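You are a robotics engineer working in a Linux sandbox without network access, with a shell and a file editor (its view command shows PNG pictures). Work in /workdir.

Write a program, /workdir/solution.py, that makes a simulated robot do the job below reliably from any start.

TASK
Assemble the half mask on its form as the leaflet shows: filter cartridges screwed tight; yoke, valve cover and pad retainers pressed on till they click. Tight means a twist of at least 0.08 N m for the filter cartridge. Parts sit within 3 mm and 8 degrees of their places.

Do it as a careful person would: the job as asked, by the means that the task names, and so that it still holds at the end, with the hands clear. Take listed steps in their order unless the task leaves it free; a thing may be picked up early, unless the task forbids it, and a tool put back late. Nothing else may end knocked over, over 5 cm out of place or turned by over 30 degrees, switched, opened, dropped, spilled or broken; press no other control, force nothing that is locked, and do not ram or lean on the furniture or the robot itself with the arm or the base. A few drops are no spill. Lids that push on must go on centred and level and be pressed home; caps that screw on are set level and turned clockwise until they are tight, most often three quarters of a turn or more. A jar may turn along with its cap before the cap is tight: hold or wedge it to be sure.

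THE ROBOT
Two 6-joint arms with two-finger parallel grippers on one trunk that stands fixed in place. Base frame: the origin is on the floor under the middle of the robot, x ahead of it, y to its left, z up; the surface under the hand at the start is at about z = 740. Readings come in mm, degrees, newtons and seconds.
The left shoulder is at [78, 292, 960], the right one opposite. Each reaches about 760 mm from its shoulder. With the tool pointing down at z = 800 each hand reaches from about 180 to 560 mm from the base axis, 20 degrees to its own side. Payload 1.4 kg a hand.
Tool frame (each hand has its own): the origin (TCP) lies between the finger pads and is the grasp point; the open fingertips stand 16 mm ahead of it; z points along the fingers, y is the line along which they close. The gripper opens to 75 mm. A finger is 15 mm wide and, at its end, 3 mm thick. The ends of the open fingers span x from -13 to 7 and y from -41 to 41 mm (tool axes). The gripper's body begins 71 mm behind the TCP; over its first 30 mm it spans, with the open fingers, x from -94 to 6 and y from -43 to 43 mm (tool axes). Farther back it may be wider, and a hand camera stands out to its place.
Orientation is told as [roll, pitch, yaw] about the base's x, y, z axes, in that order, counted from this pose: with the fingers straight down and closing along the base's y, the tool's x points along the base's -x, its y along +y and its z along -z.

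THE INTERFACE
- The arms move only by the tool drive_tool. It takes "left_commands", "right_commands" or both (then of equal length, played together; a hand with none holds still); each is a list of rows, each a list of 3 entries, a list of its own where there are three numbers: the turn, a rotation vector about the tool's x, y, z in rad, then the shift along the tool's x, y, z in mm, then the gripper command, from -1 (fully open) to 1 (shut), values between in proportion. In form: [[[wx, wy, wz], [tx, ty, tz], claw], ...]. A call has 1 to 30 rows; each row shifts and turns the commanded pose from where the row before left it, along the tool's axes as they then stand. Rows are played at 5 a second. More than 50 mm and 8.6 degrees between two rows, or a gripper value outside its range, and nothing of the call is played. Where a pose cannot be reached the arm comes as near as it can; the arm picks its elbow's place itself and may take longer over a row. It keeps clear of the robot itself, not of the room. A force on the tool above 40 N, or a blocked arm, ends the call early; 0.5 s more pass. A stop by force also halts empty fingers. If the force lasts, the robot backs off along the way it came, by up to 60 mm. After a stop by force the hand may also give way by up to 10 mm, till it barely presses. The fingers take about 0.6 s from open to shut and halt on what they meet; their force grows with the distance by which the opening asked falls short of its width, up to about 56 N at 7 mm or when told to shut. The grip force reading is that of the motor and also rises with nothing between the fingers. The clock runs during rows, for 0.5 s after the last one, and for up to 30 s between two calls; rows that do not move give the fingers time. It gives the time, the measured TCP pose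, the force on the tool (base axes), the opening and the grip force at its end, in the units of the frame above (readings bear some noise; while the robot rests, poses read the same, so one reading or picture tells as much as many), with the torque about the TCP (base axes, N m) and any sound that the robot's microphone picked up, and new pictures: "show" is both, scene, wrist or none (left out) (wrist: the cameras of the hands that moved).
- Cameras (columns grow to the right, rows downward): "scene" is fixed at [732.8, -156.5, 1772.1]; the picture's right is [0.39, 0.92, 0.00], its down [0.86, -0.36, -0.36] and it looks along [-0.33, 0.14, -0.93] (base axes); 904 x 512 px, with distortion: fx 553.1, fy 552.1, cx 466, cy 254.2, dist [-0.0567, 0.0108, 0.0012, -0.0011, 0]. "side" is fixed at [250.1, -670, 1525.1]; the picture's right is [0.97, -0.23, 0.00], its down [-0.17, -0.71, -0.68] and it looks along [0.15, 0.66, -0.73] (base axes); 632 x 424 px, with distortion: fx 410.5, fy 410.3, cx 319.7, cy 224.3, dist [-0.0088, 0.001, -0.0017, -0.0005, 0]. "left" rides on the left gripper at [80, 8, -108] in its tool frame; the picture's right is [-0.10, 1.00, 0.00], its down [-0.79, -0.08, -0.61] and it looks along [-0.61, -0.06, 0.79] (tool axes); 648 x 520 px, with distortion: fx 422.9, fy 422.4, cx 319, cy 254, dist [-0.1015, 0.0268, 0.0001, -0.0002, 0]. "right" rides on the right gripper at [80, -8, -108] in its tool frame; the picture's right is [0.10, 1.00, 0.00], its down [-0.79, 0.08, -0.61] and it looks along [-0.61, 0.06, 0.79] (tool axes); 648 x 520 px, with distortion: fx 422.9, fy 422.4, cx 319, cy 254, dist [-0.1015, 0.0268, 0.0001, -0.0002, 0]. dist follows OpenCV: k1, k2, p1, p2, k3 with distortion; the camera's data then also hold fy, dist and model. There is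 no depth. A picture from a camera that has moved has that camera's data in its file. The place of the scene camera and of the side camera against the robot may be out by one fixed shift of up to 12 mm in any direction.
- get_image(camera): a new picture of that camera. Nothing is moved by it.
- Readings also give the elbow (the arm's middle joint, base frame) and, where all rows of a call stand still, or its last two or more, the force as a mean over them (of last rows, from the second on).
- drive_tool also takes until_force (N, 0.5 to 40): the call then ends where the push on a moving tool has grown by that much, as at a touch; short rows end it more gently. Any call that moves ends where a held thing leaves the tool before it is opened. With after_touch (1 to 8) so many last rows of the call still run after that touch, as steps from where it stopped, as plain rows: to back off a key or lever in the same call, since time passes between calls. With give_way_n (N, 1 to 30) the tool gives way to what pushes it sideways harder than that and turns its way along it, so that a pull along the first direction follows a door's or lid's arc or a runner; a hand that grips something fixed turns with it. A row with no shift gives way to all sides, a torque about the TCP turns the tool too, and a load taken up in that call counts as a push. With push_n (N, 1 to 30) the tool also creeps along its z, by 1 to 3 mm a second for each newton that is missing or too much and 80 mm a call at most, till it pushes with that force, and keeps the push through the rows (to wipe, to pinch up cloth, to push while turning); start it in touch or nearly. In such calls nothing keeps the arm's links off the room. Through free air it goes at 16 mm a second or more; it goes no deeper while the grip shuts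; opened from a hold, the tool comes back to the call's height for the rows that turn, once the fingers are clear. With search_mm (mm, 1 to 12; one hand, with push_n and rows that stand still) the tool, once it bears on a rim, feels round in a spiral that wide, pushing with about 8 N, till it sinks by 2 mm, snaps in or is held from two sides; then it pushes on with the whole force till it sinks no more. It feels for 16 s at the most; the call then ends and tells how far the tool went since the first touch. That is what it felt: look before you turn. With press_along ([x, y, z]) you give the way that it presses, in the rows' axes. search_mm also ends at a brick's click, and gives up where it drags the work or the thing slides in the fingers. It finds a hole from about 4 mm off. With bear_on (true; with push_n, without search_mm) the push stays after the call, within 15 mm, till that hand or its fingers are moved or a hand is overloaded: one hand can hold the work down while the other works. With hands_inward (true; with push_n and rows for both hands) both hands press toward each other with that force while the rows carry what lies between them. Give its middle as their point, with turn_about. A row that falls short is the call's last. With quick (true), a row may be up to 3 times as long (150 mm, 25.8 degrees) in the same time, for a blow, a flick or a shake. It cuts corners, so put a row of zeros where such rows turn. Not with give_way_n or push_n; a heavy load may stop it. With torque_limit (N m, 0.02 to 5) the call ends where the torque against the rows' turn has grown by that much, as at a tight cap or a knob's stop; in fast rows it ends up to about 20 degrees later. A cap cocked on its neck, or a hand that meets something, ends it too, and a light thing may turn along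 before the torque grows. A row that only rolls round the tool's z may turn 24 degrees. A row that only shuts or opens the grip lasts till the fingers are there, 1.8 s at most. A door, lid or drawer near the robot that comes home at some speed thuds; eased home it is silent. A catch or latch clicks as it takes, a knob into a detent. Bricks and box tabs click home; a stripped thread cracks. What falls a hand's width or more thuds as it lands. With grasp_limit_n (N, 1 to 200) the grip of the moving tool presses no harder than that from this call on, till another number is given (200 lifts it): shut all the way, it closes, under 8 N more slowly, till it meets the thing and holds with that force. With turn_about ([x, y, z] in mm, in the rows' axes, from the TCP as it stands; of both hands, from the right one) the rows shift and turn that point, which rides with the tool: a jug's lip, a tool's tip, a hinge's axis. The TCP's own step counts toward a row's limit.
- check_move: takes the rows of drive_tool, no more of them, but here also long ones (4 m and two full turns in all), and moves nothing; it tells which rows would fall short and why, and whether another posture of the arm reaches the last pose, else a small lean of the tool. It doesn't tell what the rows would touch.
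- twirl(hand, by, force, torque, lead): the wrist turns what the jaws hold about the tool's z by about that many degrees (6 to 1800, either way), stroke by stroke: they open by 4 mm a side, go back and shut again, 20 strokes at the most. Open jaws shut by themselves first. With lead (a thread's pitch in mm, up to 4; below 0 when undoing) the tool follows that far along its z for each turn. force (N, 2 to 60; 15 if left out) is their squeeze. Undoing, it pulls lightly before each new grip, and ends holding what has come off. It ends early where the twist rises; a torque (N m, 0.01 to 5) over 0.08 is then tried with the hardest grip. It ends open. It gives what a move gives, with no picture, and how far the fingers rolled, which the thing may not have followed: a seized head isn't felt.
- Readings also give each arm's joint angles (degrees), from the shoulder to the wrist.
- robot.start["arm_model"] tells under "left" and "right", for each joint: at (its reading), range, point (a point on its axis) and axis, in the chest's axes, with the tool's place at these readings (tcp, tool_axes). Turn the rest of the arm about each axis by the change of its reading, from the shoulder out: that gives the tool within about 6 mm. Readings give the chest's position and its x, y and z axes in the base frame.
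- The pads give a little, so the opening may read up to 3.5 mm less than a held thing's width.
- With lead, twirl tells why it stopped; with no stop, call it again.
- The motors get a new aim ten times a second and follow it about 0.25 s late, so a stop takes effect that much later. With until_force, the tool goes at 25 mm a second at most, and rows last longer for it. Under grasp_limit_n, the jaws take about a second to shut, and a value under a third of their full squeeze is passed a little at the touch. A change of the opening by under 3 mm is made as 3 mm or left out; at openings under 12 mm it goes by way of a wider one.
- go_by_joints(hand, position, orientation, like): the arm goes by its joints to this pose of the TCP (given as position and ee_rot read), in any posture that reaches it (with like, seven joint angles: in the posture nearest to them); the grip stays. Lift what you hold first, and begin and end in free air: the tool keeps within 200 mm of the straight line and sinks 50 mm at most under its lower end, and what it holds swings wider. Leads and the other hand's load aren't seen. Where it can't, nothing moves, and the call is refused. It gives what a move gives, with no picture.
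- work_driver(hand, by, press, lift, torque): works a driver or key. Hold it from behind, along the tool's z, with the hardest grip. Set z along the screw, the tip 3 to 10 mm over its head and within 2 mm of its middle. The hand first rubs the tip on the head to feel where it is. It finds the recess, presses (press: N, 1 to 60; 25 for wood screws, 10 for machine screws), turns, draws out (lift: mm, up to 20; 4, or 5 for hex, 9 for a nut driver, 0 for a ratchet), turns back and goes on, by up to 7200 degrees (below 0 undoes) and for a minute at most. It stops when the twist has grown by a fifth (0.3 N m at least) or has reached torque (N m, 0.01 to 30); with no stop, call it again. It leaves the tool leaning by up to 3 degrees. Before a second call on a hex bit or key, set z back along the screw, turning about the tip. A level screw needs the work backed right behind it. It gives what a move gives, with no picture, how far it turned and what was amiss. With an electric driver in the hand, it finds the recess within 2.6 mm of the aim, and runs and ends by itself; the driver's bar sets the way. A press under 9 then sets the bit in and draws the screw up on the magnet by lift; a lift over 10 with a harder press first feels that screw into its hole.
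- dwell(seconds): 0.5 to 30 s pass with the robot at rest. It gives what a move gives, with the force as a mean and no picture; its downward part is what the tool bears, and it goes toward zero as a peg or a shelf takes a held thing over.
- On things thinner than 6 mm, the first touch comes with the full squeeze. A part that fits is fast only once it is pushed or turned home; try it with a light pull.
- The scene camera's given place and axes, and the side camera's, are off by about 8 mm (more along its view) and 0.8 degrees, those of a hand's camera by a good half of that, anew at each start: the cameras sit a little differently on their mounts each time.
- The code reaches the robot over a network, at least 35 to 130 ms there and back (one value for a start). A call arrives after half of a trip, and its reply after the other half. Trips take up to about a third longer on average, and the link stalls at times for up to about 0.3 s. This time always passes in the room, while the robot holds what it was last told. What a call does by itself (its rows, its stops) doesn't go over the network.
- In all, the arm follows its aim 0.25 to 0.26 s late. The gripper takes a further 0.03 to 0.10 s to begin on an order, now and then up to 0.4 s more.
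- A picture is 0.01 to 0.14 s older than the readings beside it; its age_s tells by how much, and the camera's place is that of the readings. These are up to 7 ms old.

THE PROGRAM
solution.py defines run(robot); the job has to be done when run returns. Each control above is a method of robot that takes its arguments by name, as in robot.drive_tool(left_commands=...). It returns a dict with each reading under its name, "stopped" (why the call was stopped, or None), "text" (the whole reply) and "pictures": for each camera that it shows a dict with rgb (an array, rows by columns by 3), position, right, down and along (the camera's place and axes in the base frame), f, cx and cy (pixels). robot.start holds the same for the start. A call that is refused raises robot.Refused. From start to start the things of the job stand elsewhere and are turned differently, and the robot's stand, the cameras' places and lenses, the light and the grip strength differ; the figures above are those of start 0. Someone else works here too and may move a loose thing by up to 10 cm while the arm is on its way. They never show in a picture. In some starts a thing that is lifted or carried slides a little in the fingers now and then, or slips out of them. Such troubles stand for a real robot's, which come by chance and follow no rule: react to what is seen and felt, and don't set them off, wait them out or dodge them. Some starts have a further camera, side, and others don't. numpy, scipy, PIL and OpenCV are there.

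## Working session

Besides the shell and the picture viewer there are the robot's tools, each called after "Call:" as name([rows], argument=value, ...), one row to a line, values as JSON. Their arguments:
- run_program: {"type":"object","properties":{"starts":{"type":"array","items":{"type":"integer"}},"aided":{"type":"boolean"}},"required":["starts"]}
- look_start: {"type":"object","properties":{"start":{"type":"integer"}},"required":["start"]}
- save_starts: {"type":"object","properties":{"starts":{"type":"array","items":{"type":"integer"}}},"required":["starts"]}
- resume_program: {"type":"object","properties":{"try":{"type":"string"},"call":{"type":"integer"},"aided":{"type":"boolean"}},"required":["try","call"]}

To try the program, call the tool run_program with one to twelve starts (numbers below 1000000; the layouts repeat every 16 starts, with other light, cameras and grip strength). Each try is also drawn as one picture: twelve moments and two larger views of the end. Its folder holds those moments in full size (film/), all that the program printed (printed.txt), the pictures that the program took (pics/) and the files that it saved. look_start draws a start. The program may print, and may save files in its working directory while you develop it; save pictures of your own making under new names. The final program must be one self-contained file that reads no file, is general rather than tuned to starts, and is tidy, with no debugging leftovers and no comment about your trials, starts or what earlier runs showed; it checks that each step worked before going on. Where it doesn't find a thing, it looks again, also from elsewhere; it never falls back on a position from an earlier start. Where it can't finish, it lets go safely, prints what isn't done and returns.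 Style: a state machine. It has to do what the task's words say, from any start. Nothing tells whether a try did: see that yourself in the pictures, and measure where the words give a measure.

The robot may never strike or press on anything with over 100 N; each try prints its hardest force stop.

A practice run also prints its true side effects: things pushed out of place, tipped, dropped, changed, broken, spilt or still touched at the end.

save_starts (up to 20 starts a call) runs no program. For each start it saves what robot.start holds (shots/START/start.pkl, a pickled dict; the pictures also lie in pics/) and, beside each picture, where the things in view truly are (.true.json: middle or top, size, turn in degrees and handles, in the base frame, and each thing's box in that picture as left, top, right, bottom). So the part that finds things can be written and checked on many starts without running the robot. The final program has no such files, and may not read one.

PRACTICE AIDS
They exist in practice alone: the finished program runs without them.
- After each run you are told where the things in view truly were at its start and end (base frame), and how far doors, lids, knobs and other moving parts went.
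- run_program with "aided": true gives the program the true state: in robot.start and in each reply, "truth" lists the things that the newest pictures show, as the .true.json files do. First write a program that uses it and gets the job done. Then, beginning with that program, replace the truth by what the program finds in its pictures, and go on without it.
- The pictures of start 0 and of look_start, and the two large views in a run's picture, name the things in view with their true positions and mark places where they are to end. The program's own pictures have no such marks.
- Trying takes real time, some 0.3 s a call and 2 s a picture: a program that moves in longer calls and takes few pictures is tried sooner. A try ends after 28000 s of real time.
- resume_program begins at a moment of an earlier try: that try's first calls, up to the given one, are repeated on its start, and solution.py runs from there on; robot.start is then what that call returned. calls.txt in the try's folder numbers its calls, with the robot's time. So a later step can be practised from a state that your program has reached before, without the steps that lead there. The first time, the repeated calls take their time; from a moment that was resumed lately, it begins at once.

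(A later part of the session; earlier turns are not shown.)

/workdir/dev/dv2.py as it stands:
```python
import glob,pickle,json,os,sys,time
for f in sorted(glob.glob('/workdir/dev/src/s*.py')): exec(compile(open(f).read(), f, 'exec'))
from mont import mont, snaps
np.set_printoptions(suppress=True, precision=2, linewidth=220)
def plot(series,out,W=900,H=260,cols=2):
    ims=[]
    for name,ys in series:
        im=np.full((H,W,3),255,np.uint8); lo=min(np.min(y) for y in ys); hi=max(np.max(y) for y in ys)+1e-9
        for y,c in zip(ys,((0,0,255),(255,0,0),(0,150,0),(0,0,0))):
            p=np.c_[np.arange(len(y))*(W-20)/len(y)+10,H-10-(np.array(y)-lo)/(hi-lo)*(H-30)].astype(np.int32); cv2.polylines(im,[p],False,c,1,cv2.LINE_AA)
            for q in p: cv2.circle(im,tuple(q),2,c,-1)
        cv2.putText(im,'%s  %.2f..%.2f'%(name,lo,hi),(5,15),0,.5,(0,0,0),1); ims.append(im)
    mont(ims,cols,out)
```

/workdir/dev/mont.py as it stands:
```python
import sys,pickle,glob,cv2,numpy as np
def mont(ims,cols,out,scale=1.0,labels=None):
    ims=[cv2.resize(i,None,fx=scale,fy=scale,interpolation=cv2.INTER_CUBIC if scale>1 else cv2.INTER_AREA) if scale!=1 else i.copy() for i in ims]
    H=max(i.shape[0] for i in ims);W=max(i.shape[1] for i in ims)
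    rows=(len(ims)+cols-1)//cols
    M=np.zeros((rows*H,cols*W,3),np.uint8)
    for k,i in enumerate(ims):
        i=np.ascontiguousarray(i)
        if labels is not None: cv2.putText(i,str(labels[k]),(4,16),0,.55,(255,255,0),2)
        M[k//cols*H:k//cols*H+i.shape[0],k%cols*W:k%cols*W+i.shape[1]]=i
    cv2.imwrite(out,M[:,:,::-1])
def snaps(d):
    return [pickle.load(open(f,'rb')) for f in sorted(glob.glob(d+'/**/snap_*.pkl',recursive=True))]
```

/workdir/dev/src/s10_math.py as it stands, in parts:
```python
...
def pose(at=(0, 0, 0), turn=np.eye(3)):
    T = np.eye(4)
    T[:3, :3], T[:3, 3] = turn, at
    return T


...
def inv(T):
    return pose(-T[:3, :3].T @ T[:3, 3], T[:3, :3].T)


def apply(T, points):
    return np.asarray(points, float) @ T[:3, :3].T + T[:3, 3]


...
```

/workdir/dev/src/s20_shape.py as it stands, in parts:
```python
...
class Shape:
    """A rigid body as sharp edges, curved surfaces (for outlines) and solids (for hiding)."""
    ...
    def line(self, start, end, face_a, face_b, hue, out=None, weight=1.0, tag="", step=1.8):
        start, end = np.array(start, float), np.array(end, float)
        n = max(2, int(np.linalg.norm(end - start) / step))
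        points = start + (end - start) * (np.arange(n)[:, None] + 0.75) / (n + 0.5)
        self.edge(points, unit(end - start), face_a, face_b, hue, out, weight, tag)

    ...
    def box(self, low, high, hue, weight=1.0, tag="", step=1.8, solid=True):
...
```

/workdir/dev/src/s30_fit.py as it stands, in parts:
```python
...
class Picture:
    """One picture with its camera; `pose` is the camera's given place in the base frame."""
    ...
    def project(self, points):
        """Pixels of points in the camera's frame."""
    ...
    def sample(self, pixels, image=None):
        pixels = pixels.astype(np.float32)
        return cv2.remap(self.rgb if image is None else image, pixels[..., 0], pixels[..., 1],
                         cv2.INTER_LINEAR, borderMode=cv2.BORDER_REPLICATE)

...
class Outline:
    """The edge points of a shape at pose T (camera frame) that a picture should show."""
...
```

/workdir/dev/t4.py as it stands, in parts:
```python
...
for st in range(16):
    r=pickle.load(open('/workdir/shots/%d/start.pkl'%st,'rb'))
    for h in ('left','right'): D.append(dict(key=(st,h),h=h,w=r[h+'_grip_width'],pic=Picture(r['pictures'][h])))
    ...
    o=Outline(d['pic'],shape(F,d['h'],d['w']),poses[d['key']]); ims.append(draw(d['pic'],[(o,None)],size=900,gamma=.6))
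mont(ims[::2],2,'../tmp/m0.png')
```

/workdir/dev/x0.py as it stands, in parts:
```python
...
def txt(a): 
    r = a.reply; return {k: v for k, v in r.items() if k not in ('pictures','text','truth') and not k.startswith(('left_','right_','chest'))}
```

View /workdir/tmp/m0.png

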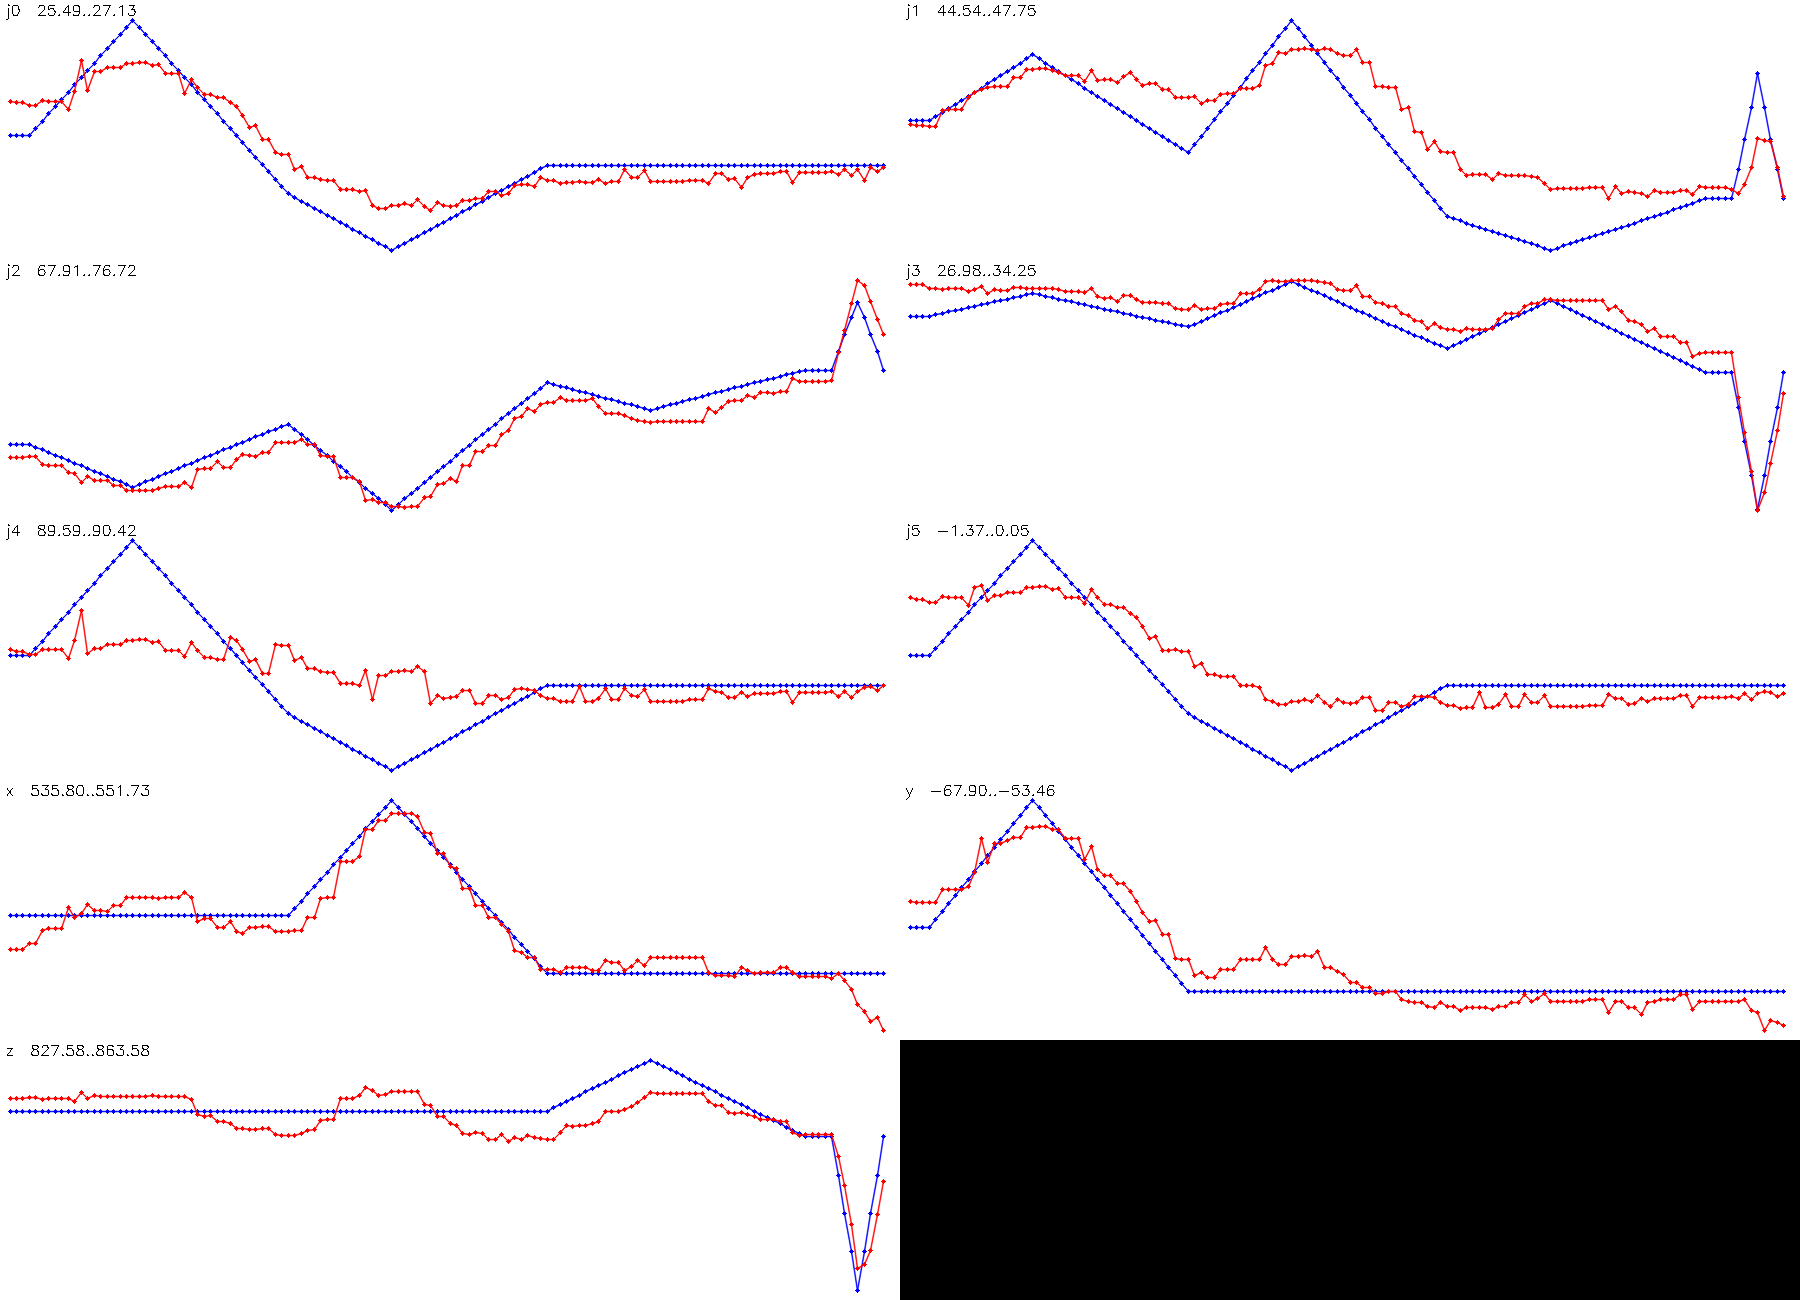

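```bash
cd /workdir/dev; python - <<'EOF'
from dv2 import *
# rectified top views to measure the robot's stand, table edges, wall
def top(pic,z,x0=-100,x1=950,y0=-800,y1=800,res=2.):
    xs=np.arange(x1,x0,-res); ys=np.arange(y1,y0,-res); G=np.stack([*np.meshgrid(xs,ys,indexing='ij'),np.full((len(xs),len(ys)),z)],-1)
    uv=pic.project(apply(inv(pic.pose),G)); im=pic.sample(uv); im[((uv<0)|(uv>pic.size)).any(-1)]=0
    im=(255*(im/255)**.7).astype(np.uint8)
    for x in range(0,x1,100): cv2.line(im,(0,int((x1-x)/res)),(12,int((x1-x)/res)),(255,255,0),1); cv2.putText(im,str(x),(14,int((x1-x)/res)+4),0,.35,(255,255,0))
    for y in range(-700,y1,100): cv2.line(im,(int((y1-y)/res),0),(int((y1-y)/res),12),(255,255,0),1); cv2.putText(im,str(y),(int((y1-y)/res)-12,24),0,.35,(255,255,0))
    return im
ims=[];lab=[]
for st in (0,4,5,15):
    r=pickle.load(open('/workdir/shots/%d/start.pkl'%st,'rb')); ims.append(top(Picture(r['pictures']['scene']),740)); lab.append(st)
r=pickle.load(open('/workdir/shots/0/start.pkl','rb')); ims.append(cv2.resize(r['pictures']['side']['rgb'],None,fx=1.23,fy=1.23)); lab.append('side0')
r=pickle.load(open('/workdir/shots/5/start.pkl','rb')); ims.append(cv2.resize(r['pictures']['side']['rgb'],None,fx=1.23,fy=1.23)); lab.append('side5')
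mont(ims,2,'../tmp/m0.png',labels=lab)
EOF
```

```text
(no output)
```

View /workdir/tmp/m0.png

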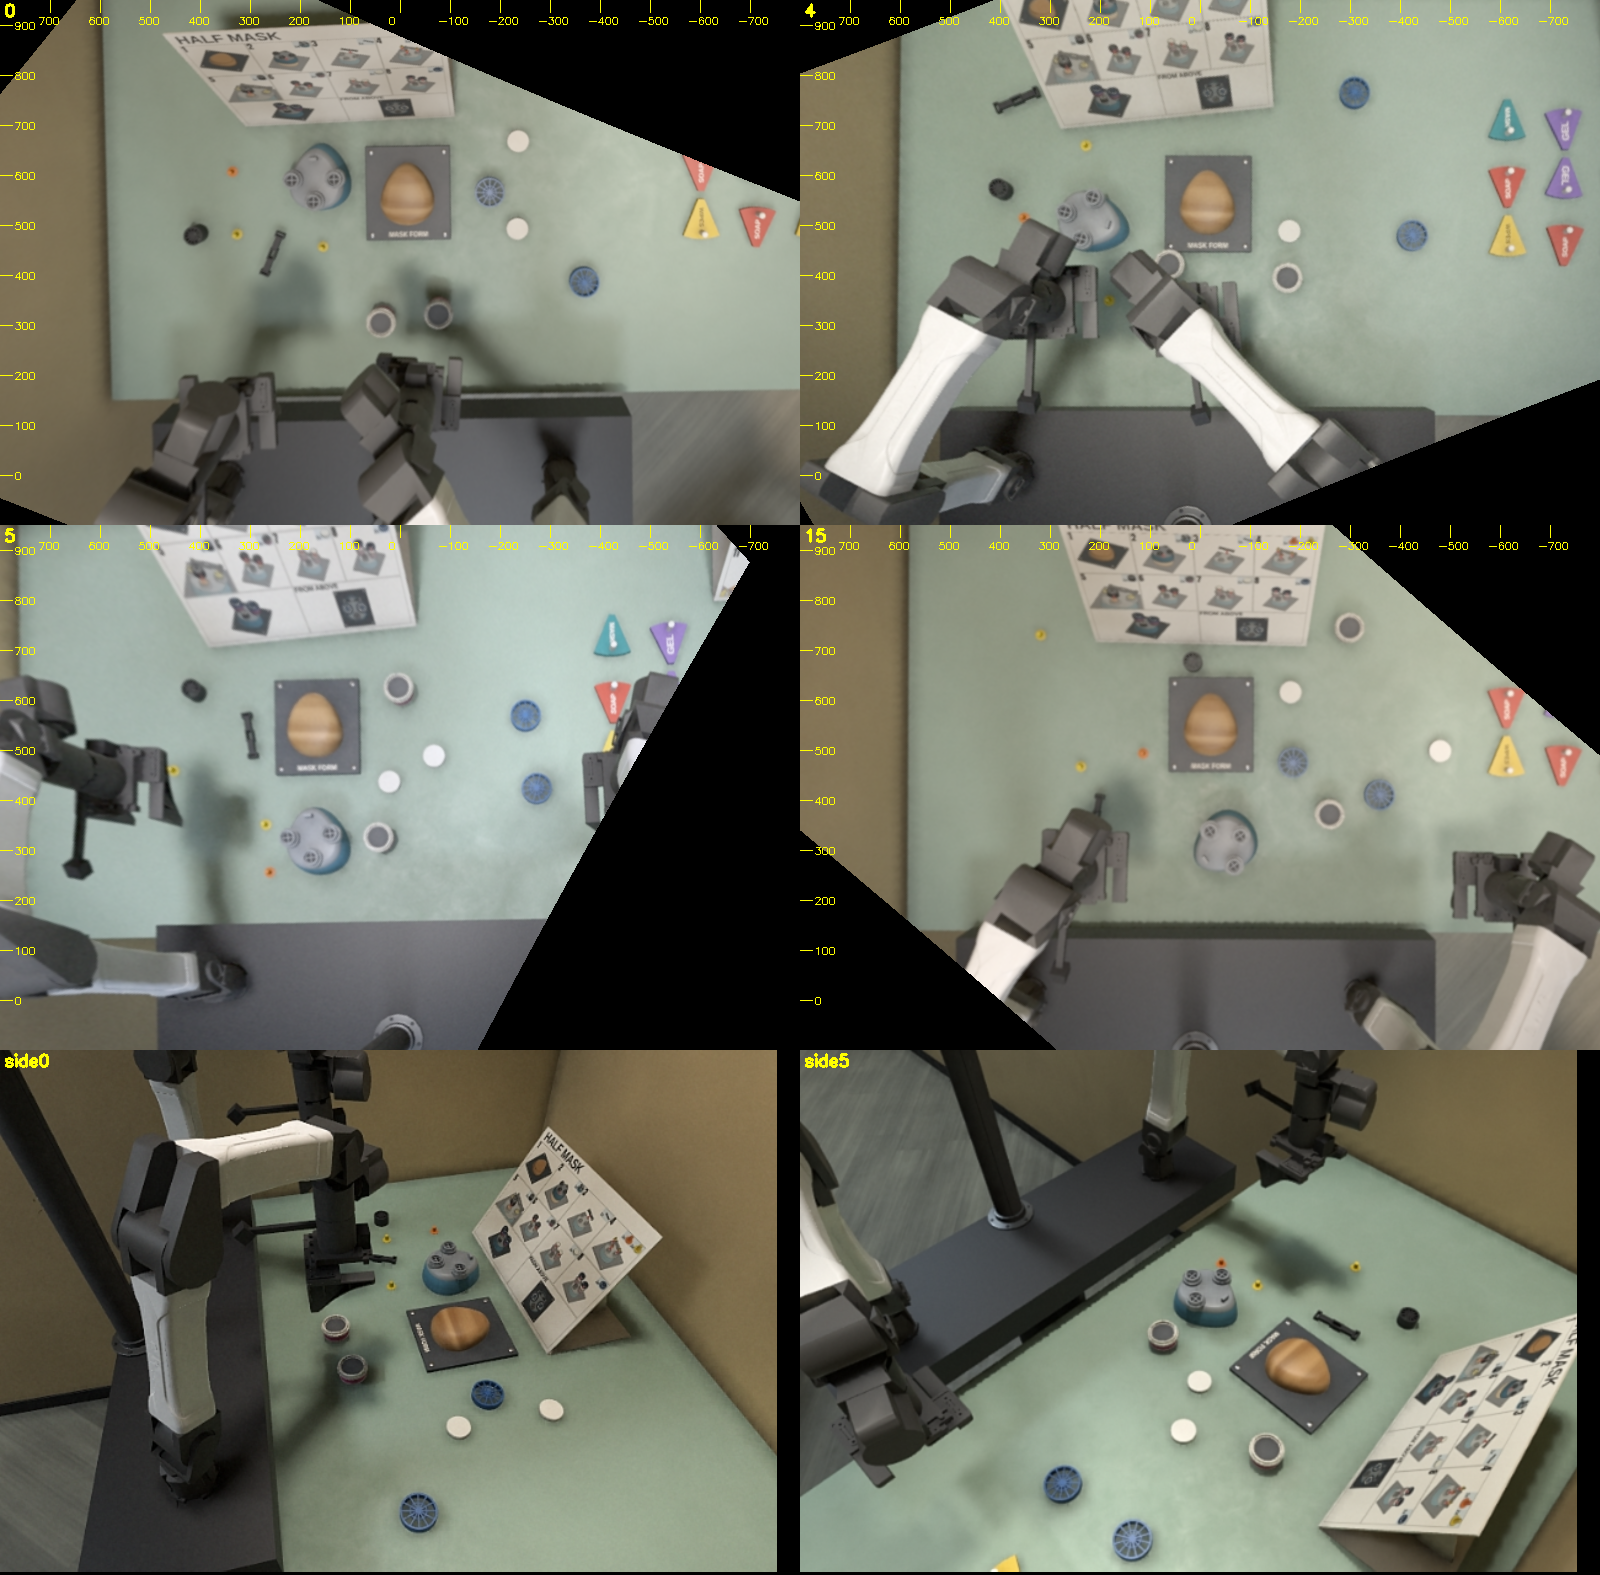

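```bash
cd /workdir/dev; python - <<'EOF'
from dv2 import *
ims=[];lab=[]
s=Shape(); s.box((-60,-410,836),(205,410,893),'any',step=12,solid=False)
for st,c in ((0,'scene'),(5,'scene'),(15,'scene'),(5,'side'),(7,'side'),(11,'side')):
    r=pickle.load(open('/workdir/shots/%d/start.pkl'%st,'rb')); pic=Picture(r['pictures'][c]); o=Outline(pic,s,inv(pic.pose))
    im=(255*(pic.rgb/255)**.5).astype(np.uint8)
    for q in o.pixels: cv2.circle(im,tuple(np.rint(q).astype(int)),1,(255,0,0),-1)
    ims.append(im); lab.append(str(pic.pose[:3,3].round()))
mont(ims,2,'../tmp/m0.png',labels=lab)
xs=[]
for st in range(16):
    T={}
    for f in glob.glob('/workdir/shots/%d/pics/*.true.json' % st):
        for t in json.load(open(f))['things']: T[(t['name'], tuple(t['centre']))] = t
    print(st,len(T),[(t['name'][:7],t['centre'][:2]) for t in T.values() if t['centre'][0]<300], [(t['name'][:5],t['yaw']+(90 if 'face' in t['name'] else 0)) for t in T.values() if t['name'] in('mask facepiece','strap yoke')])
EOF
```

```text
0 12 [] [('mask ', 1.0), ('strap', 157.0)]
1 12 [('dust pa', [270.0, -260.0]), ('valve c', [272.0, 78.0])] [('mask ', 47.0), ('strap', -95.0)]
2 12 [('dust pa', [288.0, -360.0])] [('mask ', 239.0), ('strap', -168.0)]
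3 13 [] [('mask ', -66.0), ('strap', -162.0)]
4 12 [] [('mask ', 254.0), ('strap', -67.0)]
5 16 [('outlet ', [266.0, 282.0])] [('mask ', 5.0), ('strap', 8.0)]
6 12 [('pad ret', [241.0, -309.0])] [('mask ', -3.0), ('strap', -60.0)]
7 12 [] [('mask ', 270.0), ('strap', 143.0)]
8 12 [('strap y', [228.0, 97.0])] [('mask ', 155.0), ('strap', -140.0)]
9 12 [] [('mask ', 22.0), ('strap', 25.0)]
10 12 [] [('mask ', 123.0), ('strap', -36.0)]
11 12 [] [('mask ', 203.0), ('strap', 14.0)]
12 15 [] [('mask ', 50.0), ('strap', -9.0)]
13 12 [('inlet v', [299.0, 114.0])] [('mask ', 201.0), ('strap', -118.0)]
14 16 [('dust pa', [244.0, -157.0])] [('mask ', 68.0), ('strap', -23.0)]
15 15 [] [('mask ', 125.0), ('strap', 169.0)]
```

View /workdir/tmp/m0.png

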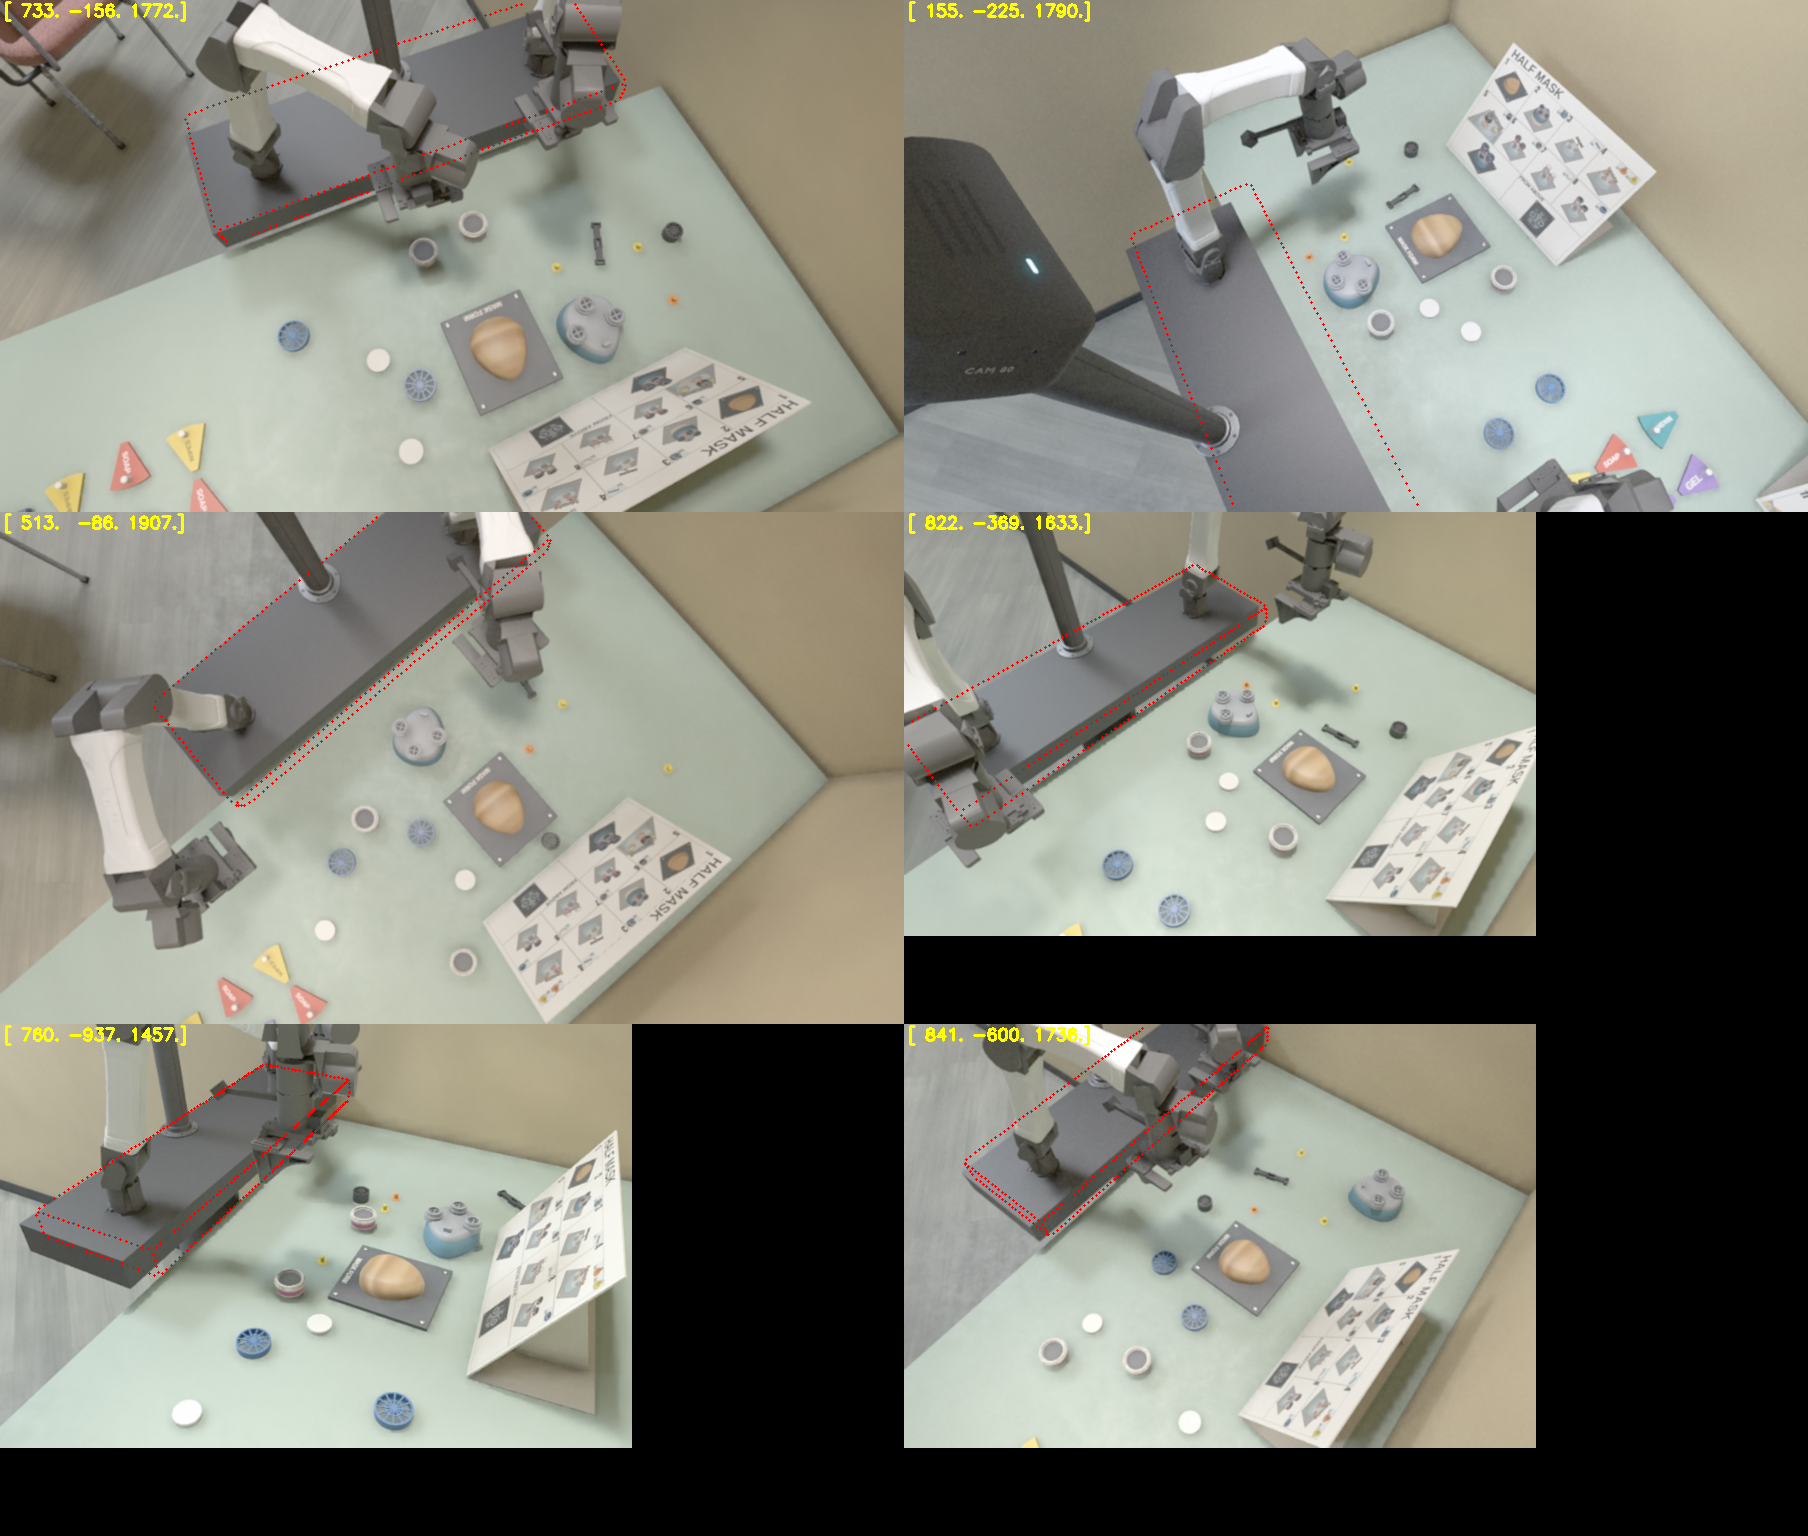

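```bash
cd /workdir/dev; python - <<'EOF'
from dv2 import *
from scipy.optimize import least_squares
def pic(st,c): return Picture(pickle.load(open('/workdir/shots/%d/start.pkl'%st,'rb'))['pictures'][c])
# corners picked by eye: (start, cam, which, u, v); which = (xi, yi, zi)
obs=[(0,'scene',(0,0,1),187,135),(0,'scene',(1,0,1),215,234),(0,'scene',(1,0,0),227,247),(5,'scene',(1,1,1),1229-904,203),(5,'scene',(0,1,1),1127-904,251),
(15,'scene',(1,0,1),221,794-512),(7,'side',(0,0,1),20,1226-1024),(7,'side',(0,0,0),33,1254-1024),(7,'side',(1,0,1),125,1258-1024),(7,'side',(1,0,0),131,1289-1024),(5,'side',(1,1,1),1259-904,606-512),(11,'side',(0,0,1),964-904,1180-1024)]
def f(p): return np.concatenate([(lambda P:P.project(apply(inv(P.pose),[p[w[0]],p[2]*(2*w[1]-1),p[3+w[2]]]))-(u,v))(pic(st,c)) for st,c,w,u,v in obs])
r=least_squares(f,[-60,160,410,780,850.]); print(r.x,r.fun)
EOF
```

```text
[-82.02 160.13 426.59 793.56 846.62] [ -2.09 -11.73  -3.35 -10.38  -3.81 -12.11   3.39  -6.9    0.44  -8.19   2.39  -0.13   6.97   6.99   3.04   1.35   5.01  11.71   5.41   3.72  -2.22   4.41  -3.59  -6.13]
```

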